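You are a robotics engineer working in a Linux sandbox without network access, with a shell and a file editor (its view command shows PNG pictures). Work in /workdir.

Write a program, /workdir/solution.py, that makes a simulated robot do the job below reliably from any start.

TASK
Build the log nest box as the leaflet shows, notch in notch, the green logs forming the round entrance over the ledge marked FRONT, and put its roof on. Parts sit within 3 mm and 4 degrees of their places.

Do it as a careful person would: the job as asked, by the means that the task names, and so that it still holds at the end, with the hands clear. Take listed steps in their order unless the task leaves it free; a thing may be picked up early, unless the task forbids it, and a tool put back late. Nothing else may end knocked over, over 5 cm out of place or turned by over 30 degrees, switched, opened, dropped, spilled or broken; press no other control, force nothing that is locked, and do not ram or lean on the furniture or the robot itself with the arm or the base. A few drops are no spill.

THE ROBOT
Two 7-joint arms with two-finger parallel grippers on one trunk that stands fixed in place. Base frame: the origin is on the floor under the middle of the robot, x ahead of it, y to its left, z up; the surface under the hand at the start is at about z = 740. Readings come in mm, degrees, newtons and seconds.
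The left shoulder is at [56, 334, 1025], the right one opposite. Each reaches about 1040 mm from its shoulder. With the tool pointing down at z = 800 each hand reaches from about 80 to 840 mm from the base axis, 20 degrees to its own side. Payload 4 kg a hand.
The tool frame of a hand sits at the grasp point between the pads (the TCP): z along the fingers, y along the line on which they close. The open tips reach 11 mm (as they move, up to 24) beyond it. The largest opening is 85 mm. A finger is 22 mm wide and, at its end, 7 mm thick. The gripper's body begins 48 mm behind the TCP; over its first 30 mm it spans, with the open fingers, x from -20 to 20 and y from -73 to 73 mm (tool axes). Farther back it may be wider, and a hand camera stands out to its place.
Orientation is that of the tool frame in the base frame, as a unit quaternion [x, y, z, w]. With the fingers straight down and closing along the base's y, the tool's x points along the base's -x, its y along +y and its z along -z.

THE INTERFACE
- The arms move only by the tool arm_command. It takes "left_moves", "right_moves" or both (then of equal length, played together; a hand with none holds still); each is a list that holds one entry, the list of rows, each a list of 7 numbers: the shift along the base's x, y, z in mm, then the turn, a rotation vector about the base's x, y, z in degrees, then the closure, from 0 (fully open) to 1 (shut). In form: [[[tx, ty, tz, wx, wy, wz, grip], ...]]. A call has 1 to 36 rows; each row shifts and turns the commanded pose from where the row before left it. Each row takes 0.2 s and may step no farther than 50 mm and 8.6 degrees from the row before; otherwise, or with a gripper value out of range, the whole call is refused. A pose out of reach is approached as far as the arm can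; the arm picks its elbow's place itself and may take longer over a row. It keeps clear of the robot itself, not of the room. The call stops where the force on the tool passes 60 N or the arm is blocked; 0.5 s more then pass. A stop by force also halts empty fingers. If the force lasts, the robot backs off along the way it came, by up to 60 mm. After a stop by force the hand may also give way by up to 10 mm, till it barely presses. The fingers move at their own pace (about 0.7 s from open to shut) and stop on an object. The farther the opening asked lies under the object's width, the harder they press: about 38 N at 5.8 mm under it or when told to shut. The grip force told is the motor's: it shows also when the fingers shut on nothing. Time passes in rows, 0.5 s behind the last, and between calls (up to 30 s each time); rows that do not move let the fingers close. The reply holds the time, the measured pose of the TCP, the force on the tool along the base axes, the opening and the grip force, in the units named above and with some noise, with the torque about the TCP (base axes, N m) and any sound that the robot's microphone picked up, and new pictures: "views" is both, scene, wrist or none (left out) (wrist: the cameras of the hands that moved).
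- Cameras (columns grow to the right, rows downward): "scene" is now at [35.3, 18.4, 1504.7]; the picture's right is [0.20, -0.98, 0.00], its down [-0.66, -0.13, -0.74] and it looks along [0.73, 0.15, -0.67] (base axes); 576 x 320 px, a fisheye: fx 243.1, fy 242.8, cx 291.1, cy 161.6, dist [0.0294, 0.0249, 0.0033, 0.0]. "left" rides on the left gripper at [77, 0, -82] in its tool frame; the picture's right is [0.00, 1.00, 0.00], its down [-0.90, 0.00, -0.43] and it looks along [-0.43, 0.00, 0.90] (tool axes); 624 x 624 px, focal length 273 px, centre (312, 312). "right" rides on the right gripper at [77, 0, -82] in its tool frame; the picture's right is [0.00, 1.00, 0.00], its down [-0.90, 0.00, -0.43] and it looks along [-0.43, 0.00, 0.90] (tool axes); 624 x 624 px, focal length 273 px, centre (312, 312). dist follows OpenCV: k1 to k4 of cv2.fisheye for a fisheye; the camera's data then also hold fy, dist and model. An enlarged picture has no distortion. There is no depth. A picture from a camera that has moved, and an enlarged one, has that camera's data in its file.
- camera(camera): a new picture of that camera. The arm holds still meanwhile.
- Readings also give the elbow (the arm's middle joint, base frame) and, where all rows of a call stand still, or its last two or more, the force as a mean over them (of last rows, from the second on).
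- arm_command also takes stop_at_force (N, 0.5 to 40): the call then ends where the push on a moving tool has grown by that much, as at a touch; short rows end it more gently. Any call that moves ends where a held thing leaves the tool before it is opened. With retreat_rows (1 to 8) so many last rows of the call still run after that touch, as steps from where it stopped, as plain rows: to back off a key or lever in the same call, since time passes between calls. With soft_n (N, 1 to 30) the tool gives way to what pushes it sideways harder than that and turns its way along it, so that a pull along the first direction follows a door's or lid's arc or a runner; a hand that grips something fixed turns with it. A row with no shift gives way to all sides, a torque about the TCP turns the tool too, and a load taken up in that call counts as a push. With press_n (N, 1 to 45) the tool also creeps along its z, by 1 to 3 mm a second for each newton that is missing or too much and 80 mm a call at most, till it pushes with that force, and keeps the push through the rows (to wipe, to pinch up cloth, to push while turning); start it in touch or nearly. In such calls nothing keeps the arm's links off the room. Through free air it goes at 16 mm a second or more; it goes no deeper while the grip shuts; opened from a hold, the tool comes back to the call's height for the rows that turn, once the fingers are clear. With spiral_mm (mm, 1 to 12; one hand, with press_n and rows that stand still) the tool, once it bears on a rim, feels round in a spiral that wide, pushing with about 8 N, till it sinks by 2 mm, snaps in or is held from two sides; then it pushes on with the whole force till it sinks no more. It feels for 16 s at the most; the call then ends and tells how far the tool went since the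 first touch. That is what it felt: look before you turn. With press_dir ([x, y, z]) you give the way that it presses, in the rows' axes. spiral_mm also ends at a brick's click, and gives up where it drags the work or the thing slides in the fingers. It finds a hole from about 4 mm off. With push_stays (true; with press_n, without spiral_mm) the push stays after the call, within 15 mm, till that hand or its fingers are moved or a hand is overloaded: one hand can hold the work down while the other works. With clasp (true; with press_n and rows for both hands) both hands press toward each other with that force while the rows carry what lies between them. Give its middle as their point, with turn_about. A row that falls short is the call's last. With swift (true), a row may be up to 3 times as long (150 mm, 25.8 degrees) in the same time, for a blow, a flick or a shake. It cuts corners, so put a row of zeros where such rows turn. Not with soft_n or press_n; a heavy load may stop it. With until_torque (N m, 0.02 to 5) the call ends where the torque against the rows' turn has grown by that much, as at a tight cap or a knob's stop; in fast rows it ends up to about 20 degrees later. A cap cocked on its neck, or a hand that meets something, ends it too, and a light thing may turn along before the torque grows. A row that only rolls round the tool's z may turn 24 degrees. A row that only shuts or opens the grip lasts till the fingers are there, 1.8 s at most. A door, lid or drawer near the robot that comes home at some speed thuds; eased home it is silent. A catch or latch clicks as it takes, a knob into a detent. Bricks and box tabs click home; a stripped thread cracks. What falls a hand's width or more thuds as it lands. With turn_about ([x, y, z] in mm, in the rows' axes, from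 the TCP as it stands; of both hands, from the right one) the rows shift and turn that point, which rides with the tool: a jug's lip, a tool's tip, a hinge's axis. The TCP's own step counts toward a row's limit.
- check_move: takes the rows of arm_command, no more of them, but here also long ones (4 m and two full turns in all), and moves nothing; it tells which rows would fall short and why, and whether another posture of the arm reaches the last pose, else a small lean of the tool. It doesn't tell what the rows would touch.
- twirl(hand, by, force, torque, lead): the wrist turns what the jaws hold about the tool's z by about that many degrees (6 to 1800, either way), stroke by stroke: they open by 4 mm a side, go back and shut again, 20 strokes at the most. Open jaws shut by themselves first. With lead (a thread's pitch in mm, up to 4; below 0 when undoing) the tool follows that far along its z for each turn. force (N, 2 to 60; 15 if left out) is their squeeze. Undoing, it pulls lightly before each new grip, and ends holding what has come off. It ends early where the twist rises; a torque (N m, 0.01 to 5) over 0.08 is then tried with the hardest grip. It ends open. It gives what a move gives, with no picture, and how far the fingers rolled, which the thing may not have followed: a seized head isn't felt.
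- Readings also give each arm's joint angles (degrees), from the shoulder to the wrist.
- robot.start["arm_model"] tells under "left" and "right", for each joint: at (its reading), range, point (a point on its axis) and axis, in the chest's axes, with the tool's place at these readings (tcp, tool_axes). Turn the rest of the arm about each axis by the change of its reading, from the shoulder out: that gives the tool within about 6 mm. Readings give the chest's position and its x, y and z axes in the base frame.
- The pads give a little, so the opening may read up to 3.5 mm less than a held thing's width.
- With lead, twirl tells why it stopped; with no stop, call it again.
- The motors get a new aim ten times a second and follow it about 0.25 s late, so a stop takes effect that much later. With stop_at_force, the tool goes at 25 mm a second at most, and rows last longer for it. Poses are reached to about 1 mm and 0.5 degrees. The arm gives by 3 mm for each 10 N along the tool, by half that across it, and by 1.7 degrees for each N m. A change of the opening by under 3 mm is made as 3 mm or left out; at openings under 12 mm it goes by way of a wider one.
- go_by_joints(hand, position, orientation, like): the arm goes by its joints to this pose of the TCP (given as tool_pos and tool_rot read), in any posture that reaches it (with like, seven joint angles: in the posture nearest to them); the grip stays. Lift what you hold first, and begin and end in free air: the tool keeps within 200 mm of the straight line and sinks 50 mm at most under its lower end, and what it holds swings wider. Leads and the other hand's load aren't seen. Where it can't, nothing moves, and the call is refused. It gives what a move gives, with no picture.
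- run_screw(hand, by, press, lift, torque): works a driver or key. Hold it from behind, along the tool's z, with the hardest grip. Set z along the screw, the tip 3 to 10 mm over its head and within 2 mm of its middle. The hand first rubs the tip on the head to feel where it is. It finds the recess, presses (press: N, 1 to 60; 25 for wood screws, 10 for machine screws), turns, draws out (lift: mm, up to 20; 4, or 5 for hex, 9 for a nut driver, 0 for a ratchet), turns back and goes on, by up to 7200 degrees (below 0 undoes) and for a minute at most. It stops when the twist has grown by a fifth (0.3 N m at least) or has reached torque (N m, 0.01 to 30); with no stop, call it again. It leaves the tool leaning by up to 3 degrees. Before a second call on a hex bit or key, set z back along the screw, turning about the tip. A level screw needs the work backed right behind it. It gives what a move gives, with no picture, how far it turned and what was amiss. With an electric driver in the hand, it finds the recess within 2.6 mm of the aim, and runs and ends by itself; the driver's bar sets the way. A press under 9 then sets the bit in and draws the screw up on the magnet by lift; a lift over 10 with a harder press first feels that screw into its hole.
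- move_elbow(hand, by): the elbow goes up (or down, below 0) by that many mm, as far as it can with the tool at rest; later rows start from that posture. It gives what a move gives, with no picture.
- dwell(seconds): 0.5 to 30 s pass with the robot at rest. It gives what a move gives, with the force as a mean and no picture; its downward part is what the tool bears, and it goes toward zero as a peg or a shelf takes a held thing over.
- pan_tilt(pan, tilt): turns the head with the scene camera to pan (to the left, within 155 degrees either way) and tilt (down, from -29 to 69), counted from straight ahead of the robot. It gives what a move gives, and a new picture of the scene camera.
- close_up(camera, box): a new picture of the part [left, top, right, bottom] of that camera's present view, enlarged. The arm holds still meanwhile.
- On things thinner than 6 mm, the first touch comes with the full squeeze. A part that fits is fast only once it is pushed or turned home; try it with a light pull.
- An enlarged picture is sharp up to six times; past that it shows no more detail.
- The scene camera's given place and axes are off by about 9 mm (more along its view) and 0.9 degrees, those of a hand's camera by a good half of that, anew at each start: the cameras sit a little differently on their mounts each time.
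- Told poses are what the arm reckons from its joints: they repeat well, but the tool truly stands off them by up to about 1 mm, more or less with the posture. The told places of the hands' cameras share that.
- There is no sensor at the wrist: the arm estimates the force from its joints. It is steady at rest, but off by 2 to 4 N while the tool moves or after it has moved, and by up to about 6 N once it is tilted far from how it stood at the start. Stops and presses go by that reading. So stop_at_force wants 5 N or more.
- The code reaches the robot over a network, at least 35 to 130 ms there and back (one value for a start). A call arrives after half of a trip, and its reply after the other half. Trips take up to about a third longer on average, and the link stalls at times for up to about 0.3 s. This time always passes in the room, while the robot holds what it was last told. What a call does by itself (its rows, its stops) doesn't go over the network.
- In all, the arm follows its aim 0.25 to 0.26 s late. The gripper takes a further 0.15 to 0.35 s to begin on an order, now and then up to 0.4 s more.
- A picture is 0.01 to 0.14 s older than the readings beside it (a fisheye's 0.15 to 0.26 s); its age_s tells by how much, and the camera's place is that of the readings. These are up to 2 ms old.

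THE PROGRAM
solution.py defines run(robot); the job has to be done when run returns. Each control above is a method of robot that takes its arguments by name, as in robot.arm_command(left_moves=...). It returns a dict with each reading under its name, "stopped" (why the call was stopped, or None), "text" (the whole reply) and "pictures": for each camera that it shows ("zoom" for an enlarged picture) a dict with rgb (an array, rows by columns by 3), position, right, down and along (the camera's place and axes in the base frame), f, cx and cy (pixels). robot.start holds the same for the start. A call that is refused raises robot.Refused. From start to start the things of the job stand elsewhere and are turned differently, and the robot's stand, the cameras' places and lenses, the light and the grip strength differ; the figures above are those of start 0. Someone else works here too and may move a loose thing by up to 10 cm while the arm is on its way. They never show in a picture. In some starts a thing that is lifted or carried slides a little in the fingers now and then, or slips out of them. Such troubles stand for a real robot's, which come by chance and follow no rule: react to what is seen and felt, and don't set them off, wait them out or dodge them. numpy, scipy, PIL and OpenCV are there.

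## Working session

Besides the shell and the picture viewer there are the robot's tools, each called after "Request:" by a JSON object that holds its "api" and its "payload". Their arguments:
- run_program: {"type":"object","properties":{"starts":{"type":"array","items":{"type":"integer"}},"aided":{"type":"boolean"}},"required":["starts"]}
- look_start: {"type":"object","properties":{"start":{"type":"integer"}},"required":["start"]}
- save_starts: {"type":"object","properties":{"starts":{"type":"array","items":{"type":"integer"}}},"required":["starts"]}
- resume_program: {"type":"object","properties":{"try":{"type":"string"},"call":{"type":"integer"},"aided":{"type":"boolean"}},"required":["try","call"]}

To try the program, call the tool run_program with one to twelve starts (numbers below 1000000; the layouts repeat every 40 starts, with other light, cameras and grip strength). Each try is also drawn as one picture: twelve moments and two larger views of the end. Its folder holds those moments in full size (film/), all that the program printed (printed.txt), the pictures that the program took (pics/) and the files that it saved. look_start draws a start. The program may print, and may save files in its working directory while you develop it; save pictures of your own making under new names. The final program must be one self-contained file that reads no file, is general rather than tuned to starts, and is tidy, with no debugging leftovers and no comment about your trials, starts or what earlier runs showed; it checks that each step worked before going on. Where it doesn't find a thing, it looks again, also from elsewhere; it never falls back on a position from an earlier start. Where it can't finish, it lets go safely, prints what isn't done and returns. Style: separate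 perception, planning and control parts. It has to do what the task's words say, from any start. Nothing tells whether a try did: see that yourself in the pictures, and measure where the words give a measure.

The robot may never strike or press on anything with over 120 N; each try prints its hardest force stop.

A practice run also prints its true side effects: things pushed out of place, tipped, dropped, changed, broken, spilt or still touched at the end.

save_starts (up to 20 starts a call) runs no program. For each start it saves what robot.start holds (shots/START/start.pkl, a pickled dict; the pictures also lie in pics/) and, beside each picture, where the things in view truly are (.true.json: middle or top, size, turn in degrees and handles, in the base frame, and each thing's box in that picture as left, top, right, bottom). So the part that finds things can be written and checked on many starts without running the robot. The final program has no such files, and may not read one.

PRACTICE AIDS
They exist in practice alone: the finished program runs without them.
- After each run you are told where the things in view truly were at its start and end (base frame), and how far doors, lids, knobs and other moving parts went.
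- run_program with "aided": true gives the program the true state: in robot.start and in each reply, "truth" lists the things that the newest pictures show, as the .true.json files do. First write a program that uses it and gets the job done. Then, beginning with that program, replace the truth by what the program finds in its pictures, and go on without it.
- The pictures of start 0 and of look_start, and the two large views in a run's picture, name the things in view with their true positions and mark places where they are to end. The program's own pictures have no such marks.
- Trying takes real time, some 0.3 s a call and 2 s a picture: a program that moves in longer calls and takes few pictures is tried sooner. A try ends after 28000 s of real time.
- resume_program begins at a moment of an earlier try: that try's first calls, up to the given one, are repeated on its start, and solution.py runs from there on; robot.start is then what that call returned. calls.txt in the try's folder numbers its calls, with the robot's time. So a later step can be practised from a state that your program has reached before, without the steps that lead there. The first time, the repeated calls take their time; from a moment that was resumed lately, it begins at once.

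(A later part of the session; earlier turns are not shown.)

```bash
cd /workdir; cat src/6_job.py; cat devtail.py; cat build.sh; cat test_drop.py
```

```text
# ======================================================================================
# The job
# ======================================================================================

OVER_ALL = TABLE_Z + 105    # an empty hand travels above the tallest loose part
ATTEMPTS = 24               # steps that may be spent on filling one slot
LIFT = 46.0                 # a part is lifted clear of the loose logs before it is carried


class GiveUp(Exception):
    """The job can't be finished."""


def trace(*words):  # dev
    pass  # dev
def show(parts):  # dev
    return "; ".join(f"{p.kind.name} {p.pose[:3, 3].round()} {deviation(frame(p.pose[:3, 3], heading(p.pose)), p.pose)[3:5].round()} {heading(p.pose):.0f} r{getattr(p, 'rating', 0):.2f}" for p in parts)  # dev
for _kind, _name in zip(KINDS, "wall up down gable roof WALLFLAT GREENFLAT GABLEFLAT".split()):  # dev
    _kind.name = _name  # dev


class Builder:
    """Builds the box; it keeps what is known of the loose parts and of the box so far."""

    def __init__(self, robot):
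        self.arms = {hand: Arm(robot, hand) for hand in ("left", "right")}
        self.slots = leaflet()
        self.loose, self.built = [], []
        self.out = []           # the arms that are out over the table
        self.grasp = None
        self.planner = None

    def empty_slots(self):
        return self.slots[len(self.built[1:]):]

    def missing(self):
        return still_needed([slot.kind for slot in self.empty_slots()], self.loose)

    def back_limit(self):
        return self.built[0].pose[0, 3] + BEHIND

    # ---- getting about

    def park(self, arm):
        rest = tool_at((450, arm.reach.side * 420, TABLE_Z + 290))
        arm.move(*self.way(arm, rest) if self.built else [rest])
        self.out = [other for other in self.out if other is not arm]

    def take_turn(self, arm):
        for other in self.out:
            if other is not arm:
                self.park(other)
        self.out = [arm]

    def way(self, arm, goal, grasp=None, floor=OVER_ALL):
        """Poses that lead to the goal clear of everything known."""
        points = hand_skin(45)
        if grasp:
            points, floor = np.concatenate([hand_skin(grasp.kind.width), grasp.load()]), TABLE_Z + LIFT - grasp.SAG
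        skyline = Skyline(self.built + self.loose, BERTH)
        return route(arm.reach, arm.commanded, goal, points, skyline, self.back_limit(), floor)

    def travel(self, arm, goal, grasp=None, floor=OVER_ALL, **options):
        """Goes to the goal, with the other arm out of the way; gives the view from there."""
        self.take_turn(arm)
        return arm.move(*self.way(arm, goal, grasp, floor), look=True, **options)

    # ---- finding things

    def get_bearings(self):
        """Finds the base, calibrates the hand cameras on it and finds the parts."""
        for arm in self.arms.values():
            self.park(arm)
        views, base = [], None
        for arm in self.arms.values():
            reckoned, seen = self.calibrate_on_base(arm)
            base = reckoned if base is None else base
            arm.correction = base @ inverse(reckoned)
            arm.commanded = arm.correction @ arm.commanded
            views += [view.calibrate(arm.mount_error).reframe(arm.correction) for view in seen]
        self.built = [Part(BASE, base)]
        table = TableMap(views)
        self.planner = Planner({hand: arm.reach for hand, arm in self.arms.items()}, self.built[0], table.top())
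        self.loose = find_parts(table, self.missing(), self.built, self.planner.top, 0.42)
        trace("start missing", [kind.name for kind in self.missing()])  # dev

    def calibrate_on_base(self, arm):
        """Finds the base with an arm and calibrates its camera on it; gives the base's pose and the views taken."""
        self.take_turn(arm)
        wide, close = [], []
        for round_ in range(3):
            views = [arm.move(pose, look=True) for pose in survey_poses(arm.reach, round_)]
            if not wide:
                arm.tint = np.median([view.table_tint() for view in views], axis=0)
                views = [view.balance(arm.tint) for view in views]
            wide += views
            if (base := find_base(wide)) is None:
                continue
            self.built = [Part(BASE, base)]
            poses = viewing_poses(arm.reach, base[:3, 3], TABLE_Z + 150 + 25 * round_, base[0, 3] + BEHIND / 2)
            close += [self.travel(arm, pose) for pose in poses]
            if result := calibrate(close + facing(wide, base, 2), base):
                arm.mount_error, base = result
                trace(arm.hand, arm.mount_error, base[:3, 3], heading(base))  # dev
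                return frame((*base[:2, 3], TABLE_Z), heading(base)), wide + close
            arm.rise(100)
        raise GiveUp("the base was not found")

    def neighbours(self, part):
        return [other for other in self.built + self.loose if other is not part and distance(other.pose, part.pose) < 260]

    def confirm(self, part, view):
        """Refines a loose part's pose; tells whether the view shows it there."""
        others = self.neighbours(part)
        if part.astray():
            pose = locate([view], part.kind, part.pose, others, IN_PLACE, (4, 3), against_table=False)
        else:
            pose = locate([view], part.kind, part.pose, others, ON_TABLE)
        rating = support([view], part.kind, pose, others) or 0.0
        trace("  look", rating, deviation(part.pose, pose)[[0, 1, 5]])  # dev
        if rating > 0.42:
            part.pose = pose
        return rating > 0.42

    def in_box(self, views, count):
        """Whether the views bear out that the slot after count built parts is filled."""
        goal, below = self.planner.finished[count], self.built[:count]
        pose = locate(views, goal.kind, goal.pose, below, IN_PLACE, (4, 3), against_table=False)
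        rating = support(views, goal.kind, pose, below + self.built[count + 1:]) or 0.0
        trace("  check", deviation(goal.pose, pose), rating)  # dev
        return rating > 0.4

    def note_filled(self):
        self.built.append(self.planner.finished[len(self.built)])

    def take_stock(self, table, doubted, least):
        """Finds the doubted loose parts anew on the table, and the missing ones."""
        self.loose = [part for part in self.loose if part not in doubted]
        former = [part for part in doubted if not part.astray()]
        found = find_parts(table, self.missing(), self.built + self.loose, self.planner.top, least, former)
        self.loose += found
        trace("found", show([p for p in found if not any(p.kind is q.kind and distance(p.pose, q.pose) < 3 for q in doubted)]), "missing", [kind.name for kind in self.missing()])  # dev

    def take_strays(self, relief, table):
        """Finds the missing parts in a relief; those that have landed in their slots count as built."""
        found = find_strays(relief, table, self.missing(), self.built + self.loose)
        trace("strays", show(found))  # dev
        self.loose += found
        for goal in self.planner.finished[len(self.built):]:
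            seated = [part for part in found if part.kind is goal.kind and part.lies_at(goal.pose)]
            if not seated:
                break
            self.loose.remove(seated[0])
            self.note_filled()
            trace("IN ITS SLOT")  # dev

    def look_round(self, place):
        """Looks at a place from several sides, for what has changed there."""
        near = [part for part in self.built + self.loose if distance(part.pose, place) < 260]
        height = max([TABLE_Z + 170] + [part.pose[2, 3] + 80 for part in near])
        point = (*place[:2, 3], TABLE_Z + 30)
        poses = {arm: viewing_poses(arm.reach, point, height, self.back_limit()) for arm in self.arms.values()}
        arm = max(poses, key=lambda arm: 200 * len(poses[arm]) + arm.reach.side * place[1, 3])
        groups = [[self.travel(arm, goal, opening=0) for goal in stereo_poses(arm.reach, pose)] for pose in poses[arm]]
        if not groups:
            return
        table = TableMap([group[0] for group in groups])
        if distance(place, self.built[0].pose) < 170:
            for count in range(len(self.built))[1:][-2:]:
                if count < len(self.built) and not self.in_box(table.views, count):
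                    self.built = self.built[:count]
        self.take_stock(table, [part for part in self.loose if distance(part.pose, place) < 130], 0.65)
        if self.missing():
            self.take_strays(Relief(groups, place, self.planner.top), table)

    def survey(self, arm, round_):
        """Looks over an arm's side of the table for parts that have moved, and closer at what may be a missing one."""
        def near(view, part):
            return distance(view.camera, part.pose) < 200

        table = TableMap([self.travel(arm, pose) for pose in survey_poses(arm.reach, round_)])
        shown = [part for part in self.loose if sum(near(view, part) for view in facing(table.views, part.pose)) > 1]
        self.take_stock(table, [part for part in shown if not part.astray()], 0.6)
        for clue in find_clues(table, self.missing(), self.built + self.loose, self.planner.top)[:3]:
            if self.missing():
                trace("clue", clue[:2, 3])  # dev
                self.look_round(clue)

    def search(self, place):
        """Looks round a place and then farther, until nothing is missing."""
        self.look_round(place)
        arms = sorted(self.arms.values(), key=lambda arm: -arm.reach.side * place[1, 3])
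        for round_, arm in itertools.product(range(2), arms):
            if self.missing():
                self.survey(arm, round_)

    # ---- handling parts

    def approach(self, transfer):
        """Brings the open hand over a part; tells whether the part is where it was thought to be."""
        arm, part = self.arms[transfer.hand], transfer.part
        planned, skin = part.pose, hand_skin(transfer.opening)
        low = hovering(planned @ transfer.hold, skin, Skyline(self.built + self.loose, BERTH))
        high = arm.reach.eased(raised(low, max(OVER_ALL - apply(low, skin)[:, 2].min(), 0)))
        for goal, floor in ((high, OVER_ALL), (low, TABLE_Z)):
            if not self.confirm(part, self.travel(arm, goal, floor=floor, opening=transfer.opening)):
                self.loose.remove(part)
                self.search(planned)
                return False
            if np.abs(deviation(planned, part.pose)).max() > 5:
                return False
        return True

    def pick(self, transfer):
        """Takes the part that the hand is over and lifts it; tells whether it has it."""
        arm, part = self.arms[transfer.hand], transfer.part
        meant, tool = copy.copy(part), part.pose @ transfer.hold
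        above = raised(tool, arm.commanded[2, 3] - tool[2, 3])
        if not arm.feel_to(above, tool):
            view = arm.grip(0, look=True)
            trace("  grip", arm.opening, deviation(tool, arm.pose), arm.force)  # dev
            if part.astray():
                gripped = abs(arm.opening - part.kind.width) < 16 and arm.opening > 8
            else:
                gripped = (abs(arm.opening - part.kind.width) < 2.5 and self.confirm(part, view)
                           and abs(deviation(meant.pose, part.pose)[0]) < 3)
            if gripped:
                if not part.astray():
                    arm.off_centre.append(deviation(arm.pose, part.pose @ transfer.hold)[1])
                seen = np.mean([(inverse(sight.pose) @ arm.pose)[:3, 3] for sight in (meant, part)], axis=0)
                along, _, up = seen - transfer.hold[:3, 3]
                self.grasp = Grasp(arm, part.kind, frame((along, 0, up)) @ transfer.hold, view,
                                   refuge=transfer.goal if part.astray() else part.pose)
                self.loose.remove(part)
                uphill = part.pose[:3, 0] * part.pose[2, 0]
                arm.move(arm.reach.eased(frame(15 * uphill + (0, 0, LIFT)) @ arm.commanded), speed=14)
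                return True
            arm.grip(min(max(transfer.opening, arm.opening + 8), 85))
        trace("NO GRIP")  # dev
        self.planner.fruitless.append(tool)
        arm.move(above, speed=15)
        self.loose.remove(part)
        self.search(part.pose)
        return False

    def carry(self, goal):
        """Brings the held part over a pose, and sees how it sits in the fingers."""
        grasp = self.grasp
        hover = hovering(goal @ grasp.hold, grasp.load(), Skyline(self.built + self.loose, BERTH))
        grasp.check(self.travel(grasp.arm, hover, grasp))

    def let_go(self):
        """Opens the fingers and lifts them off the part; gives the view from there."""
        arm, kind, self.grasp = self.grasp.arm, self.grasp.kind, None
        arm.grip(min(max(kind.openings[0], arm.opening + 12), 85))
        return arm.rise(50, look=True)

    def set_down(self, goal, look_again=False):
        """Leaves the held part on the table."""
        grasp = self.grasp
        self.carry(goal)
        height = grasp.let_down(goal)
        self.let_go()
        if look_again or not grasp.firm or height > 2.5:
            self.search(goal)
        else:
            self.loose.append(Part(grasp.kind, goal))

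    def set_in(self, goal):
        """Sets the held part in its slot; if it hangs badly or doesn't go in, it is put back."""
        self.carry(goal)
        if not self.grasp.firm or not self.grasp.seat(goal):
            trace("PUT BACK")  # dev
            self.set_down(self.grasp.refuge)
            self.look_round(goal)
        elif self.in_box([self.let_go()], len(self.built)):
            self.note_filled()
        else:
            trace("NOT SEEN IN SLOT")  # dev
            self.search(goal)

    def hand_over(self, transfer):
        """Passes the held part to the other hand, which sets it down with another face up."""
        grasp, onward = self.grasp, transfer.onward
        giver, taker = grasp.arm, self.arms[onward.hand]
        grasp.check(self.travel(giver, transfer.goal @ grasp.hold, grasp))
        if grasp.firm:
            tool = giver.pose @ inverse(grasp.hold) @ inverse(transfer.goal) @ onward.part.pose @ onward.hold
            ready = tool @ frame((0, 0, -70))
            self.out.append(taker)
            taker.move(*self.way(taker, ready @ frame((0, 0, -60)), floor=TABLE_Z), ready, opening=onward.opening)
            if not taker.feel_to(tool):
                view = taker.grip(0, look=True)
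                if abs(taker.opening - onward.part.kind.width) < 2.5:
                    self.grasp = Grasp(taker, onward.part.kind, onward.hold, view, refuge=onward.goal)
            trace("HANDOVER", self.grasp is not grasp, taker.opening, deviation(tool, taker.pose), taker.force, giver.force)  # dev
            leaver = taker if self.grasp is grasp else giver
            leaver.grip(min(leaver.opening + 24, 85))
            leaver.back_off(130)
            self.park(leaver)
        self.set_down(self.grasp.refuge)

    def push(self, push):
        """Shoves a part out of a tight place and finds where it has gone."""
        arm = self.arms[push.hand]
        above = hovering(push.start, hand_skin(0), Skyline(self.built + self.loose, BERTH))
        self.travel(arm, above, floor=TABLE_Z, opening=0)
        blocked = arm.feel_to(push.start, force=8) or arm.feel_to(push.end, force=8)
        trace("  pushed", blocked, step_between(push.end, arm.pose), arm.force)  # dev
        self.planner.fruitless.append(push.start)
        back = step_between(arm.commanded, push.start)[:3] * (1, 1, 0)
        arm.move(frame(back * min(8 / (np.linalg.norm(back) + 0.1), 1)) @ arm.commanded, speed=8)
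        arm.rise(50)
        self.loose.remove(push.part)
        self.search(push.part.pose if blocked else push.goal)

    def carry_out(self, step):
        if isinstance(step, Push):
            self.push(step)
        elif self.approach(step) and self.pick(step):
            if step.slot:
                self.set_in(step.goal)
            elif step.onward:
                self.hand_over(step)
            else:
                self.set_down(step.goal, look_again=step.part.astray())

    # ---- the job as a whole

    def get_clear(self):
        """Draws the hands back from where they were stopped, and sets down what they still hold."""
        for arm in self.out:
            if not (self.grasp and self.grasp.arm is arm) and arm.opening > 8:
                arm.grip(min(arm.opening + 10, 85))
            arm.rise(40) if len(self.out) == 1 else arm.back_off(70)
        if self.grasp and self.grasp.holding():
            self.set_down(self.grasp.refuge)
        self.grasp = None

    def recover(self):
        """After a drop or a bump: gets clear and finds what has changed."""
        place = (self.grasp.arm if self.grasp else self.out[0]).pose
        trace("DROPPED at", place[:3, 3])  # dev
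        self.get_clear()
        self.search(place)

    def next_step(self):
        """The next thing to do; if there is none, the whole table is looked over once more."""
        if not (step := self.planner.next_step(self.loose, self.built)):
            trace("NO STEP")  # dev
            self.planner.fruitless.clear()
            self.look_round(self.built[0].pose)
            for arm in self.arms.values():
                self.survey(arm, 2)
            if self.empty_slots() and not (step := self.planner.next_step(self.loose, self.built)):
                raise GiveUp("no part that fits is within reach")
        return step

    def fill_next_slot(self):
        slot, upset = self.empty_slots()[0], False
        for _ in range(ATTEMPTS):
            try:
                if upset:
                    self.recover()
                elif step := self.next_step():
                    trace("PUSH" if isinstance(step, Push) else step.slot.name if step.slot else "TURN" if step.onward else "relay", step.part.kind.name, step.hand, step.part.pose[:3, 3], self.arms[step.hand].reach.angles(step.start if isinstance(step, Push) else step.part.pose @ step.hold), *((step.start[:3, 3], step.end[:3, 3]) if isinstance(step, Push) else (step.hold[:3, 3], step.opening)), step.goal[:3, 3] if isinstance(step, Push) or not step.slot else "")  # dev
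                    self.carry_out(step)
                upset = False
            except Stopped as stop:
                trace("STOPPED", stop)  # dev
                upset = True
            if slot not in self.empty_slots():
                return
        raise GiveUp("a part could not be set in")

    def build(self):
        self.get_bearings()
        if self.missing():
            self.search(self.built[0].pose)
        while self.empty_slots():
            self.fill_next_slot()

    def withdraw(self):
        """Ends with the hands empty and clear of the work."""
        if self.grasp:
            self.get_clear()
        for arm in self.out:
            self.park(arm)


def run(robot):
    builder = Builder(robot)
    for stage in (builder.build, builder.withdraw):
        try:
            stage()
        except (GiveUp, Stopped) as reason:
            print("Stopped early:", reason)
    if builder.empty_slots():
        print("Not done:", "; ".join(slot.name for slot in builder.empty_slots()))


# ---- development recorder (not part of the final program)
import pickle, base64, resource, time
_run = run
_STATE = None
_STATES = []
class _Rec:
    def __init__(s, r):
        s._r = r; s.start = dict(_STATE['start'], **r.start) if _STATE else r.start
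        s.Refused = r.Refused; s.log = [('start', {}, s._strip(s.start))]
    def _strip(s, r):
        d = {k: v for k, v in r.items() if k not in ('pictures', 'text')}
        d['pictures'] = {c: {k: v for k, v in p.items() if k != 'rgb'} for c, p in r.get('pictures', {}).items()}
        return d
    def __getattr__(s, name):
        f = getattr(s._r, name)
        def call(**kw):
            r = f(**kw); s.log.append((name, kw, s._strip(r))); return r
        return call
def _state(b, rec):
    return dict(call=len(rec.log) - 1, start=rec.log[0][2], cal={h: (a.mount_error, a.tint) for h, a in b.arms.items()}, off={h: list(a.off_centre) for h, a in b.arms.items()}, bases={h: inverse(a.correction) @ b.built[0].pose for h, a in b.arms.items()},
                top=b.planner.top.pieces, built=len(b.built), loose=[(KINDS.index(p.kind), p.pose.copy()) for p in b.loose],
                out=[a.hand for a in b.out], closure={h: a.closure for h, a in b.arms.items()})
def _restore(b, st):
    for h, (m, t) in st['cal'].items(): b.arms[h].mount_error, b.arms[h].tint = m, t
    for h, a in b.arms.items():
        a.correction = st['bases']['left'] @ inverse(st['bases'][h]); a.commanded = a.pose
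    for h, o in st.get('off', {}).items(): b.arms[h].off_centre = list(o)
    b.planner = Planner({h: a.reach for h, a in b.arms.items()}, Part(BASE, st['bases']['left']), Solid(st['top']))
    b.built = b.planner.finished[:st['built']]
    b.loose = [Part(KINDS[k], p) for k, p in st['loose']]
    b.out = [b.arms[h] for h in st['out']]
    for h, c in st.get('closure', {}).items(): b.arms[h].closure = c
def run(robot):
    global trace, _REC, _STATE
    if _STATES: _STATE = min(_STATES, key=lambda s: np.abs(np.r_[robot.start['left_tool_pos'], robot.start['right_tool_pos']] - s['where']).max())
    _REC = rec = _Rec(robot); out = open('trace.txt', 'w'); np.set_printoptions(suppress=True, linewidth=200)
    states = []
    def trace(*words):
        print(len(rec.log) - 1, *[np.round(w, 1) if isinstance(w, np.ndarray) else round(float(w), 2) if isinstance(w, (float, np.floating)) else w for w in words], file=out, flush=True)
    init = Builder.__init__
    def remember(self, *a):
        init(self, *a); rec.builder = self
    Builder.__init__ = remember
    def dumping(cls, name):
        f = getattr(cls, name)
        def g(self, *a, **k):
            states.append(dict(_state(rec.builder, rec), at=name, args=[x for x in a if isinstance(x, np.ndarray)])); return f(self, *a, **k)
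        setattr(cls, name, g)
    dumping(Planner, 'next_step'); dumping(Builder, 'recover'); dumping(Builder, 'search')
    if _STATE:
        def bearings(self):
            _restore(self, _STATE)
            if _STATE['at'] == 'recover': self.recover()
            if _STATE['at'] == 'search': self.search(*_STATE['args'])
        Builder.get_bearings = bearings
    try:
        _run(rec)
    finally:
        trace('END', resource.getrusage(resource.RUSAGE_SELF).ru_maxrss // 1000, 'MB', round(time.process_time()), 's cpu')
        pickle.dump(rec.log, open('log.pkl', 'wb')); pickle.dump(states, open('states.pkl', 'wb'))
cd /workdir; cat src/[0-9]_*.py > lib.py
if [ "$1" = final ]; then python3 strip.py; else cat lib.py devtail.py $1 > solution.py; fi
python3 -c "import lib"

# ---- dev stress: forced drops near the box
_carry = Builder.carry
_P, _RANGE = 0.25, 150
def _dropping(self, goal):
    grasp, arm, base = self.grasp, self.grasp.arm, self.built[0].pose
    rng = np.random.default_rng(int(abs(arm.pose[:3, 3].sum()) * 1000))
    if distance(goal, base) < 90 and rng.random() < _P:
        hover = hovering(goal @ grasp.hold, grasp.load(), Skyline(self.built + self.loose, BERTH))
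        rows = arm.rows_to(self.way(arm, hover, grasp), 36.0)
        at = arm.commanded[:3, 3] + np.cumsum(np.array(rows)[:, :3], axis=0)
        near = np.flatnonzero(np.linalg.norm(at[:, :2] - base[:2, 3], axis=1) < _RANGE)
        k = max(int(rng.integers(near[0], max(near[-1] - 1, near[0] + 1))) - 1, 1)
        rows = rows[:k] + [r[:6] + [0.6] for r in rows[k:k + 3]]
        trace("FORCED", grasp.kind.name, k, "of", len(at), at[k] - base[:3, 3])
        for i in range(0, len(rows), 36):
            try: arm.send(rows[i:i + 36])
            except Stopped: break
        arm.commanded = arm.pose
        arm.grip(0)
        raise Dropped("forced")
    _carry(self, goal)
Builder.carry = _dropping
```

```bash
cd /workdir; cp -r src src_b3; sh build.sh; tail -3 solution.py; cat ev.sh ev2.sh; ls runs; du -sh runs
```

```text
    finally:
        trace('END', resource.getrusage(resource.RUSAGE_SELF).ru_maxrss // 1000, 'MB', round(time.process_time()), 's cpu')
        pickle.dump(rec.log, open('log.pkl', 'wb')); pickle.dump(states, open('states.pkl', 'wb'))
# notable events of a run batch
for d in runs/$1_*; do echo "== $d $(tail -1 $d/printed.txt | cut -c1-80)"; grep -E "DROPPED|found|gone|PUT|borne|spiral|relay|grip True|set True|${2:-XXXX}" $d/trace.txt | cut -c1-${3:-130}; done
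# compact events: sh ev2.sh DIR [from] [to]
awk -v a=${2:-0} -v b=${3:-99999} '$1>=a && $1<=b' runs/$1/trace.txt | grep -E "FORCED|found [a-zA-Z]|strays|PUSH|pushed|NO GRIP|NO STEP|STOPPED (stopped|[^f])|IN ITS|NOT SEEN|clue|END|PUT|relay|TURN|${4:-XXXX}" | sed -E 's/ +/ /g; s/\[ /[/g; s/\. / /g; s/\.\]/]/g; s/stopped in row//; s/; the commanded.*//' | cut -c1-${5:-135}
002_start1
003_start0
004_start0
005_start0
006_start0
006_start15
006_start5
006_start7
007_start41
007_start42
007_start43
007_start44
007_start46
007_start48
008_start44
009_start0
009_start41
009_start42
009_start43
009_start45
009_start46
009_start47
009_start48
010_start0
010_start41
010_start42
010_start43
010_start45
010_start46
010_start47
010_start48
010_start49
010_start50
010_start51
010_start52
011_start44
011_start49
012_start0
012_start41
012_start43
012_start45
012_start48
012_start50
012_start51
012_start53
012_start54
012_start55
012_start56
012_start57
013_start0
014_start50
015_start0
015_start41
015_start43
015_start45
015_start50
015_start54
015_start56
015_start57
016_start42
016_start44
016_start46
016_start47
016_start49
016_start52
016_start58
016_start59
017_start42
018_start47
019_start52
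5.0G	runs
```

Request:
{"api": "run_program", "payload": {"starts": [81,82,84,86,88,91,93,95]}}

```text
start 81: the program ran to its end; ended at 624 s after 232 calls; force stops 0; side effects: none; picture: runs/020_start81/film.png
truly, at the start (base frame, mm): wall log middle [529.0, 204.0, 756.0], turned 8.0 degrees; wall log middle [547.0, 260.0, 756.0], turned -1.0 degrees; wall log middle [531.0, 300.0, 756.0], turned -1.0 degrees; wall log middle [531.0, 349.0, 756.0], turned -171.0 degrees; wall log middle [543.0, 418.0, 756.0], turned 3.0 degrees; wall log middle [533.0, 490.0, 756.0], turned 14.0 degrees; wall log middle [717.0, 192.0, 756.0], turned -8.0 degrees; wall log middle [765.0, 268.0, 756.0], turned -1.0 degrees; entrance log middle [554.0, -70.0, 756.0], turned 7.0 degrees; wall log middle [725.0, 310.0, 756.0], turned 2.0 degrees; wall log middle [815.0, 373.0, 756.0], turned -1.0 degrees; wall log middle [729.0, 424.0, 756.0], turned -2.0 degrees; entrance log middle [535.0, -172.0, 756.0], turned -3.0 degrees; wall log middle [723.0, 504.0, 756.0], turned -22.0 degrees; wall log middle [527.0, -223.0, 756.0], turned -1.0 degrees; wall log middle [535.0, -261.0, 756.0], turned 0.0 degrees
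truly, at the end (base frame, mm): wall log middle [607.0, 49.0, 772.0], turned -90.0 degrees; wall log middle [666.0, -8.0, 854.0], turned 0.0 degrees; wall log middle [666.0, 106.0, 789.0], turned 180.0 degrees; wall log middle [608.0, 49.0, 805.0], turned -90.0 degrees; wall log middle [667.0, 107.0, 821.0], turned 0.0 degrees; entrance log middle [608.0, 50.0, 837.0], turned 90.0 degrees; wall log middle [666.0, 108.0, 854.0], turned 0.0 degrees; wall log middle [666.0, -10.0, 789.0], turned 0.0 degrees; entrance log middle [608.0, 49.0, 870.0], turned 90.0 degrees; wall log middle [666.0, -9.0, 821.0], turned 0.0 degrees; wall log middle [666.0, 107.0, 886.0], turned 0.0 degrees; wall log middle [666.0, -9.0, 886.0], turned 0.0 degrees; gable middle [724.0, 48.0, 922.0], turned -90.0 degrees; gable middle [608.0, 50.0, 922.0], turned 90.0 degrees; nest box roof middle [666.0, 49.0, 940.0], turned -91.0 degrees

start 82: the program ran to its end; ended at 521 s after 200 calls; force stops 0; side effects: none; picture: runs/020_start82/film.png
truly, at the start (base frame, mm): wall log middle [563.0, 194.0, 756.0], turned 0.0 degrees; wall log middle [586.0, 257.0, 756.0], turned -2.0 degrees; wall log middle [593.0, 313.0, 756.0], turned -1.0 degrees; wall log middle [591.0, 373.0, 756.0], turned 0.0 degrees; wall log middle [573.0, 422.0, 756.0], turned -5.0 degrees; wall log middle [593.0, 517.0, 756.0], turned 5.0 degrees; wall log middle [857.0, 192.0, 756.0], turned 0.0 degrees; wall log middle [797.0, 249.0, 756.0], turned 1.0 degrees; entrance log middle [561.0, -68.0, 756.0], turned -5.0 degrees; wall log middle [780.0, 299.0, 756.0], turned -8.0 degrees; wall log middle [780.0, 361.0, 756.0], turned -1.0 degrees; wall log middle [826.0, 411.0, 756.0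], turned -7.0 degrees; entrance log middle [564.0, -156.0, 756.0], turned 6.0 degrees; wall log middle [792.0, 490.0, 756.0], turned -10.0 degrees; wall log middle [580.0, -217.0, 756.0], turned -4.0 degrees; wall log middle [579.0, -277.0, 756.0], turned 4.0 degrees
truly, at the end (base frame, mm): wall log middle [657.0, 51.0, 772.0], turned -90.0 degrees; wall log middle [715.0, 109.0, 789.0], turned 0.0 degrees; wall log middle [657.0, 50.0, 805.0], turned -90.0 degrees; wall log middle [715.0, 108.0, 821.0], turned 1.0 degrees; wall log middle [715.0, 109.0, 854.0], turned 0.0 degrees; wall log middle [716.0, 109.0, 886.0], turned 0.0 degrees; wall log middle [715.0, -8.0, 789.0], turned 0.0 degrees; entrance log middle [657.0, 50.0, 837.0], turned 90.0 degrees; wall log middle [715.0, -8.0, 821.0], turned 0.0 degrees; wall log middle [715.0, -7.0, 854.0], turned 0.0 degrees; entrance log middle [657.0, 51.0, 870.0], turned -90.0 degrees; wall log middle [715.0, -7.0, 886.0], turned 0.0 degrees; gable middle [773.0, 50.0, 922.0], turned -90.0 degrees; gable middle [657.0, 50.0, 922.0], turned 90.0 degrees; nest box roof middle [715.0, 50.0, 940.0], turned -90.0 degrees

start 84: the program ran to its end; ended at 749 s after 296 calls; force stops 0; side effects: none; picture: runs/020_start84/film.png
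truly, at the start (base frame, mm): wall log middle [547.0, 260.0, 756.0], turned -6.0 degrees; wall log middle [523.0, 317.0, 756.0], turned -2.0 degrees; wall log middle [517.0, 362.0, 756.0], turned 4.0 degrees; wall log middle [543.0, 421.0, 756.0], turned -1.0 degrees; wall log middle [533.0, 466.0, 756.0], turned -2.0 degrees; wall log middle [544.0, 550.0, 756.0], turned -9.0 degrees; wall log middle [734.0, 250.0, 756.0], turned 10.0 degrees; wall log middle [734.0, 312.0, 756.0], turned 0.0 degrees; entrance log middle [534.0, -54.0, 756.0], turned -6.0 degrees; wall log middle [714.0, 365.0, 756.0], turned -2.0 degrees; wall log middle [744.0, 417.0, 756.0], turned 5.0 degrees; wall log middle [726.0, 466.0, 756.0], turned -2.0 degrees; entrance log middle [535.0, -107.0, 756.0], turned -1.0 degrees; wall log middle [860.0, 516.0, 756.0], turned -2.0 degrees; wall log middle [512.0, -168.0, 756.0], turned 2.0 degrees; wall log middle [520.0, -229.0, 756.0], turned 4.0 degrees
truly, at the end (base frame, mm): wall log middle [607.0, 100.0, 772.0], turned -90.0 degrees; wall log middle [608.0, 99.0, 805.0], turned -90.0 degrees; wall log middle [666.0, 41.0, 821.0], turned 0.0 degrees; wall log middle [665.0, 157.0, 854.0], turned 0.0 degrees; wall log middle [665.0, 157.0, 886.0], turned 0.0 degrees; wall log middle [665.0, 41.0, 886.0], turned 0.0 degrees; wall log middle [666.0, 157.0, 789.0], turned 0.0 degrees; entrance log middle [607.0, 99.0, 837.0], turned 90.0 degrees; wall log middle [666.0, 41.0, 789.0], turned 0.0 degrees; wall log middle [665.0, 42.0, 854.0], turned 0.0 degrees; entrance log middle [607.0, 99.0, 870.0], turned -90.0 degrees; wall log middle [665.0, 157.0, 821.0], turned 0.0 degrees; gable middle [607.0, 99.0, 922.0], turned 90.0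 degrees; gable middle [723.0, 99.0, 922.0], turned -90.0 degrees; nest box roof middle [666.0, 99.0, 940.0], turned -90.0 degrees

start 86: the program ran to its end; ended at 567 s after 205 calls; force stops 0; side effects: none; picture: runs/020_start86/film.png
truly, at the start (base frame, mm): wall log middle [540.0, 131.0, 756.0], turned 4.0 degrees; wall log middle [516.0, 212.0, 756.0], turned 4.0 degrees; wall log middle [535.0, 259.0, 756.0], turned -1.0 degrees; wall log middle [522.0, 303.0, 756.0], turned 5.0 degrees; wall log middle [512.0, 367.0, 756.0], turned -5.0 degrees; wall log middle [547.0, 466.0, 756.0], turned -1.0 degrees; wall log middle [750.0, 120.0, 756.0], turned 2.0 degrees; wall log middle [704.0, 194.0, 756.0], turned 4.0 degrees; entrance log middle [554.0, -116.0, 756.0], turned -1.0 degrees; wall log middle [733.0, 257.0, 756.0], turned 9.0 degrees; wall log middle [713.0, 318.0, 756.0], turned -1.0 degrees; wall log middle [746.0, 370.0, 756.0], turned 1.0 degrees; entrance log middle [524.0, -204.0, 756.0], turned 1.0 degrees; wall log middle [831.0, 435.0, 756.0], turned 10.0 degrees; wall log middle [514.0, -258.0, 756.0], turned -2.0 degrees; wall log middle [535.0, -311.0, 756.0], turned 0.0 degrees
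truly, at the end (base frame, mm): wall log middle [607.0, 0.0, 772.0], turned -90.0 degrees; wall log middle [665.0, -58.0, 789.0], turned 0.0 degrees; wall log middle [665.0, 58.0, 854.0], turned -1.0 degrees; wall log middle [666.0, 58.0, 886.0], turned 0.0 degrees; wall log middle [665.0, 59.0, 789.0], turned 0.0 degrees; entrance log middle [607.0, 1.0, 837.0], turned 90.0 degrees; wall log middle [607.0, 0.0, 805.0], turned -90.0 degrees; wall log middle [666.0, 58.0, 821.0], turned 0.0 degrees; wall log middle [665.0, -58.0, 821.0], turned 0.0 degrees; entrance log middle [607.0, 0.0, 870.0], turned -90.0 degrees; wall log middle [665.0, -58.0, 854.0], turned -1.0 degrees; wall log middle [666.0, -58.0, 886.0], turned 0.0 degrees; gable middle [724.0, 1.0, 922.0], turned -90.0 degrees; gable middle [608.0, -1.0, 922.0], turned 90.0 degrees; nest box roof middle [666.0, 0.0, 940.0], turned -89.0 degrees

start 88: the program ran to its end; ended at 679 s after 252 calls; force stops 0; side effects: none; picture: runs/020_start88/film.png
truly, at the start (base frame, mm): wall log middle [542.0, 125.0, 756.0], turned 5.0 degrees; wall log middle [539.0, 194.0, 756.0], turned -16.0 degrees; wall log middle [525.0, 267.0, 756.0], turned 0.0 degrees; wall log middle [517.0, 319.0, 756.0], turned -4.0 degrees; wall log middle [518.0, 377.0, 756.0], turned -1.0 degrees; wall log middle [545.0, 443.0, 756.0], turned 16.0 degrees; wall log middle [724.0, 124.0, 756.0], turned 5.0 degrees; wall log middle [721.0, 195.0, 756.0], turned -11.0 degrees; entrance log middle [520.0, -140.0, 756.0], turned 6.0 degrees; wall log middle [715.0, 267.0, 756.0], turned 1.0 degrees; wall log middle [724.0, 314.0, 756.0], turned -4.0 degrees; wall log middle [714.0, 358.0, 756.0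], turned -2.0 degrees; entrance log middle [525.0, -214.0, 756.0], turned 10.0 degrees; wall log middle [748.0, 419.0, 756.0], turned -3.0 degrees; wall log middle [508.0, -271.0, 756.0], turned -1.0 degrees; wall log middle [535.0, -311.0, 756.0], turned 0.0 degrees
truly, at the end (base frame, mm): wall log middle [607.0, 0.0, 772.0], turned -90.0 degrees; wall log middle [607.0, 0.0, 805.0], turned -90.0 degrees; wall log middle [664.0, 57.0, 821.0], turned 0.0 degrees; wall log middle [666.0, 58.0, 854.0], turned 0.0 degrees; wall log middle [665.0, 58.0, 789.0], turned -1.0 degrees; entrance log middle [607.0, -1.0, 837.0], turned 90.0 degrees; wall log middle [665.0, -58.0, 789.0], turned -1.0 degrees; wall log middle [664.0, -59.0, 821.0], turned 0.0 degrees; wall log middle [665.0, 57.0, 886.0], turned 0.0 degrees; entrance log middle [608.0, 0.0, 870.0], turned -90.0 degrees; wall log middle [665.0, -58.0, 854.0], turned 0.0 degrees; wall log middle [665.0, -59.0, 886.0], turned 0.0 degrees; gable middle [607.0, -1.0, 922.0], turned 90.0 degrees; gable middle [723.0, -1.0, 922.0], turned -90.0 degrees; nest box roof middle [666.0, -1.0, 940.0], turned -90.0 degrees

start 91: the program ran to its end; ended at 682 s after 261 calls; force stops 0; side effects: none; picture: runs/020_start91/film.png
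truly, at the start (base frame, mm): wall log middle [530.0, 237.0, 756.0], turned 13.0 degrees; wall log middle [547.0, 298.0, 756.0], turned 1.0 degrees; wall log middle [530.0, 344.0, 756.0], turned 1.0 degrees; wall log middle [530.0, 405.0, 756.0], turned 6.0 degrees; wall log middle [544.0, 459.0, 756.0], turned -1.0 degrees; wall log middle [536.0, 557.0, 756.0], turned 31.0 degrees; wall log middle [758.0, 240.0, 756.0], turned 4.0 degrees; wall log middle [791.0, 319.0, 756.0], turned 3.0 degrees; entrance log middle [511.0, -35.0, 756.0], turned -10.0 degrees; wall log middle [723.0, 366.0, 756.0], turned -2.0 degrees; wall log middle [824.0, 417.0, 756.0], turned -4.0 degrees; wall log middle [746.0, 469.0, 756.0], turned 5.0 degrees; entrance log middle [536.0, -121.0, 756.0], turned 2.0 degrees; wall log middle [736.0, 534.0, 756.0], turned 9.0 degrees; wall log middle [548.0, -167.0, 756.0], turned 4.0 degrees; wall log middle [526.0, -236.0, 756.0], turned 11.0 degrees
truly, at the end (base frame, mm): wall log middle [665.0, 158.0, 789.0], turned 0.0 degrees; wall log middle [607.0, 100.0, 772.0], turned -90.0 degrees; wall log middle [665.0, 42.0, 789.0], turned 0.0 degrees; wall log middle [665.0, 42.0, 821.0], turned 0.0 degrees; wall log middle [666.0, 158.0, 854.0], turned 0.0 degrees; wall log middle [665.0, 159.0, 886.0], turned 0.0 degrees; entrance log middle [608.0, 101.0, 837.0], turned 90.0 degrees; wall log middle [665.0, 158.0, 821.0], turned 0.0 degrees; wall log middle [666.0, 42.0, 854.0], turned 0.0 degrees; entrance log middle [608.0, 101.0, 870.0], turned -90.0 degrees; wall log middle [607.0, 101.0, 805.0], turned 90.0 degrees; wall log middle [665.0, 43.0, 886.0], turned 0.0 degrees; gable middle [724.0, 100.0, 922.0], turned -90.0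 degrees; gable middle [607.0, 102.0, 922.0], turned -90.0 degrees; nest box roof middle [666.0, 101.0, 940.0], turned -91.0 degrees

start 93: the program ran to its end; ended at 625 s after 243 calls; force stops 0; side effects: none; picture: runs/020_start93/film.png
truly, at the start (base frame, mm): wall log middle [594.0, 175.0, 756.0], turned -178.0 degrees; wall log middle [595.0, 242.0, 756.0], turned -12.0 degrees; wall log middle [566.0, 309.0, 756.0], turned 5.0 degrees; wall log middle [588.0, 361.0, 756.0], turned 6.0 degrees; wall log middle [586.0, 421.0, 756.0], turned 3.0 degrees; wall log middle [574.0, 496.0, 756.0], turned 8.0 degrees; wall log middle [784.0, 191.0, 756.0], turned -19.0 degrees; wall log middle [796.0, 261.0, 756.0], turned -3.0 degrees; entrance log middle [607.0, -72.0, 756.0], turned 4.0 degrees; wall log middle [825.0, 322.0, 756.0], turned -1.0 degrees; wall log middle [770.0, 364.0, 756.0], turned -3.0 degrees; wall log middle [854.0, 406.0, 756.0], turned 1.0 degrees; entrance log middle [578.0, -149.0, 756.0], turned -4.0 degrees; wall log middle [777.0, 488.0, 756.0], turned 5.0 degrees; wall log middle [587.0, -201.0, 756.0], turned -4.0 degrees; wall log middle [569.0, -272.0, 756.0], turned 3.0 degrees
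truly, at the end (base frame, mm): wall log middle [657.0, 50.0, 805.0], turned -90.0 degrees; wall log middle [773.0, 49.0, 837.0], turned 90.0 degrees; wall log middle [714.0, 107.0, 821.0], turned 0.0 degrees; wall log middle [716.0, 108.0, 854.0], turned 0.0 degrees; wall log middle [715.0, -9.0, 854.0], turned 0.0 degrees; wall log middle [657.0, 50.0, 772.0], turned -90.0 degrees; wall log middle [715.0, -8.0, 789.0], turned 0.0 degrees; entrance log middle [657.0, 50.0, 837.0], turned 90.0 degrees; wall log middle [715.0, -9.0, 886.0], turned 0.0 degrees; wall log middle [715.0, 107.0, 886.0], turned 0.0 degrees; entrance log middle [658.0, 50.0, 870.0], turned -90.0 degrees; wall log middle [714.0, -9.0, 821.0], turned 0.0 degrees; wall log middle [773.0, 49.0, 805.0], turned -90.0 degrees; gable middle [773.0, 49.0, 922.0], turned -90.0 degrees; gable middle [657.0, 49.0, 922.0], turned 90.0 degrees; nest box roof middle [716.0, 49.0, 940.0], turned -90.0 degrees

start 95: the program ran to its end; ended at 554 s after 212 calls; force stops 0; side effects: none; picture: runs/020_start95/film.png
truly, at the start (base frame, mm): wall log middle [536.0, 236.0, 756.0], turned -7.0 degrees; wall log middle [526.0, 301.0, 756.0], turned -8.0 degrees; wall log middle [534.0, 358.0, 756.0], turned 7.0 degrees; wall log middle [535.0, 411.0, 756.0], turned 0.0 degrees; wall log middle [542.0, 475.0, 756.0], turned 3.0 degrees; wall log middle [587.0, 566.0, 756.0], turned -4.0 degrees; wall log middle [726.0, 259.0, 756.0], turned 8.0 degrees; wall log middle [717.0, 310.0, 756.0], turned 179.0 degrees; entrance log middle [568.0, -44.0, 756.0], turned -16.0 degrees; wall log middle [741.0, 360.0, 756.0], turned -6.0 degrees; wall log middle [719.0, 420.0, 756.0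], turned -2.0 degrees; wall log middle [730.0, 463.0, 756.0], turned 1.0 degrees; entrance log middle [535.0, -107.0, 756.0], turned -1.0 degrees; wall log middle [779.0, 527.0, 756.0], turned 9.0 degrees; wall log middle [575.0, -156.0, 756.0], turned 9.0 degrees; wall log middle [541.0, -212.0, 756.0], turned -5.0 degrees
truly, at the end (base frame, mm): wall log middle [608.0, 99.0, 772.0], turned 90.0 degrees; wall log middle [666.0, 42.0, 789.0], turned 0.0 degrees; wall log middle [666.0, 157.0, 821.0], turned 1.0 degrees; wall log middle [667.0, 41.0, 821.0], turned 1.0 degrees; wall log middle [666.0, 157.0, 854.0], turned 0.0 degrees; wall log middle [666.0, 42.0, 886.0], turned 0.0 degrees; wall log middle [666.0, 158.0, 789.0], turned -180.0 degrees; entrance log middle [608.0, 98.0, 837.0], turned -89.0 degrees; wall log middle [667.0, 41.0, 854.0], turned 0.0 degrees; entrance log middle [608.0, 99.0, 870.0], turned -90.0 degrees; wall log middle [665.0, 158.0, 886.0], turned 0.0 degrees; wall log middle [609.0, 99.0, 805.0], turned 90.0 degrees; gable middle [724.0, 100.0, 922.0], turned -90.0 degrees; gable middle [607.0, 100.0, 922.0], turned 90.0 degrees; nest box roof middle [665.0, 100.0, 940.0], turned -90.0 degrees
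```

```bash
cd /workdir; for d in runs/020_*; do echo "== $d $(cat $d/printed.txt | tail -2)"; sh ev2.sh $(basename $d) 0 99999 "DROPPED|start missing|borne" 130; done
```

```text
== runs/020_start81 
23 start missing []
32 borne [-0.2 1.5 5.8 0.4 -0 -0 ] [-4.7 2.6 13.3]
35 borne [-0.4 0.1 5.9 0.2 0.1 -0.1] [-7 4.1 13.9]
58 found wall [595 211 756] [-0 0] 8 r0.74 missing []
66 borne [-0.8 -0.1 5.4 0.2 0.3 -0.1] [-5.8 4.9 12.9]
69 borne [0 0.1 7.7 -0 -0.6 0.4] [-6.3 4.5 14.3]
232 END 368 MB 53 s cpu
== runs/020_start82 
23 start missing []
188 borne [0.6 -1.2 1.7 -0.3 -0.9 0 ] [0.2 0.7 13.4]
200 END 368 MB 45 s cpu
== runs/020_start84 
23 start missing ['roof']
39 found roof [784 -213 740] [-0 0] 15 r0.84 missing []
107 STOPPED  6 (left hand): the held thing left the tool
107 DROPPED at [517.7 362.6 816.5]
123 found WALLFLAT [516 332 750] [-0 -0] 6 r0.92 missing []
123 TURN WALLFLAT left [516.3 332.4 750 ] [5.5 0 180 ] [30 -0 16.5] 48.0 [645.4 -90 846.8]
219 STOPPED  6 (left hand): the held thing left the tool
219 DROPPED at [542 550.2 818.9]
235 found WALLFLAT [547 580 750] [0 -0] -4 r0.92 missing []
235 TURN WALLFLAT left [546.5 579.7 750 ] [-4.5 0 180 ] [30 0 16.5] 48.0 [545.4 -225 808 ]
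241 STOPPED  7 (left hand): the held thing left the tool
241 DROPPED at [576.7 400.4 815 ]
257 found wall [545 408 756] [0 0] -2 r0.77 missing []
284 borne [-0.2 -1.2 0.9 -0.3 -0.4 0.2] [-1.6 0.4 13.3]
296 END 367 MB 63 s cpu
== runs/020_start86 
23 start missing []
205 END 368 MB 47 s cpu
== runs/020_start88 
23 start missing []
104 STOPPED  6 (right hand): the held thing left the tool
104 DROPPED at [519.4 267.7 820.2]
121 found WALLFLAT [524 232 750] [0 0] -4 r0.85 missing []
121 TURN WALLFLAT left [523.6 232 750 ] [-4.2 -0 180 ] [30 0 16.5] 48.0 [695.7 270 809.5]
203 relay wall right [533.8 -310.7 756 ] [-0.2 -0 180 ] [73 0 15] 27.0 [663.7 -420.9 756 ]
252 END 367 MB 55 s cpu
== runs/020_start91 
23 start missing []
52 found wall [606 242 756] [-0 0] 13 r0.78 missing []
60 borne [0.2 0.4 -0.2 0.2 0.1 0.1] [-2.4 0.9 12.5]
153 STOPPED  8 (left hand): the held thing left the tool
153 DROPPED at [692.9 273.7 865.4]
169 found WALLFLAT [709 317 750] [0 0] 4 r0.82 missing []
169 TURN WALLFLAT left [708.7 317.2 750 ] [4.3 10 180 ] [-32.3 0 18 ] 48.0 [545.4 360 796 ]
249 borne [0 -1.5 1 -0.3 -1.4 -0.1] [-0.4 -3.7 12.8]
261 END 368 MB 56 s cpu
== runs/020_start93 
23 start missing []
65 STOPPED  6 (left hand): the held thing left the tool
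65 DROPPED at [578.4 -201 816.8]
82 found wall [586 -199 756] [0 -0] -5 r0.78 missing []
180 STOPPED  6 (left hand): the held thing left the tool
180 DROPPED at [768.3 363.2 818.7]
196 found wall [770 364 756] [-0 0] -4 r0.78 missing []
243 END 367 MB 58 s cpu
== runs/020_start95 
23 start missing []
52 borne [0.5 -0.4 -0.1 0 -0.3 -0.2] [-5.2 0.9 12.7]
91 borne [1.3 -0.2 0 0 -0.2 -0.1] [-3.1 1.9 13.8]
192 borne [0.6 -1 8.3 -0.3 -0.3 -0 ] [-0.9 -1.6 13.6]
195 borne [1.4 -0.3 4.9 -0.3 -3.9 0.5] [-0.6 -2.5 13.4]
198 borne [1.1 -0.7 4.2 -1 2.5 0.3] [-3.1 -1.1 13.5]
212 END 368 MB 46 s cpu
```

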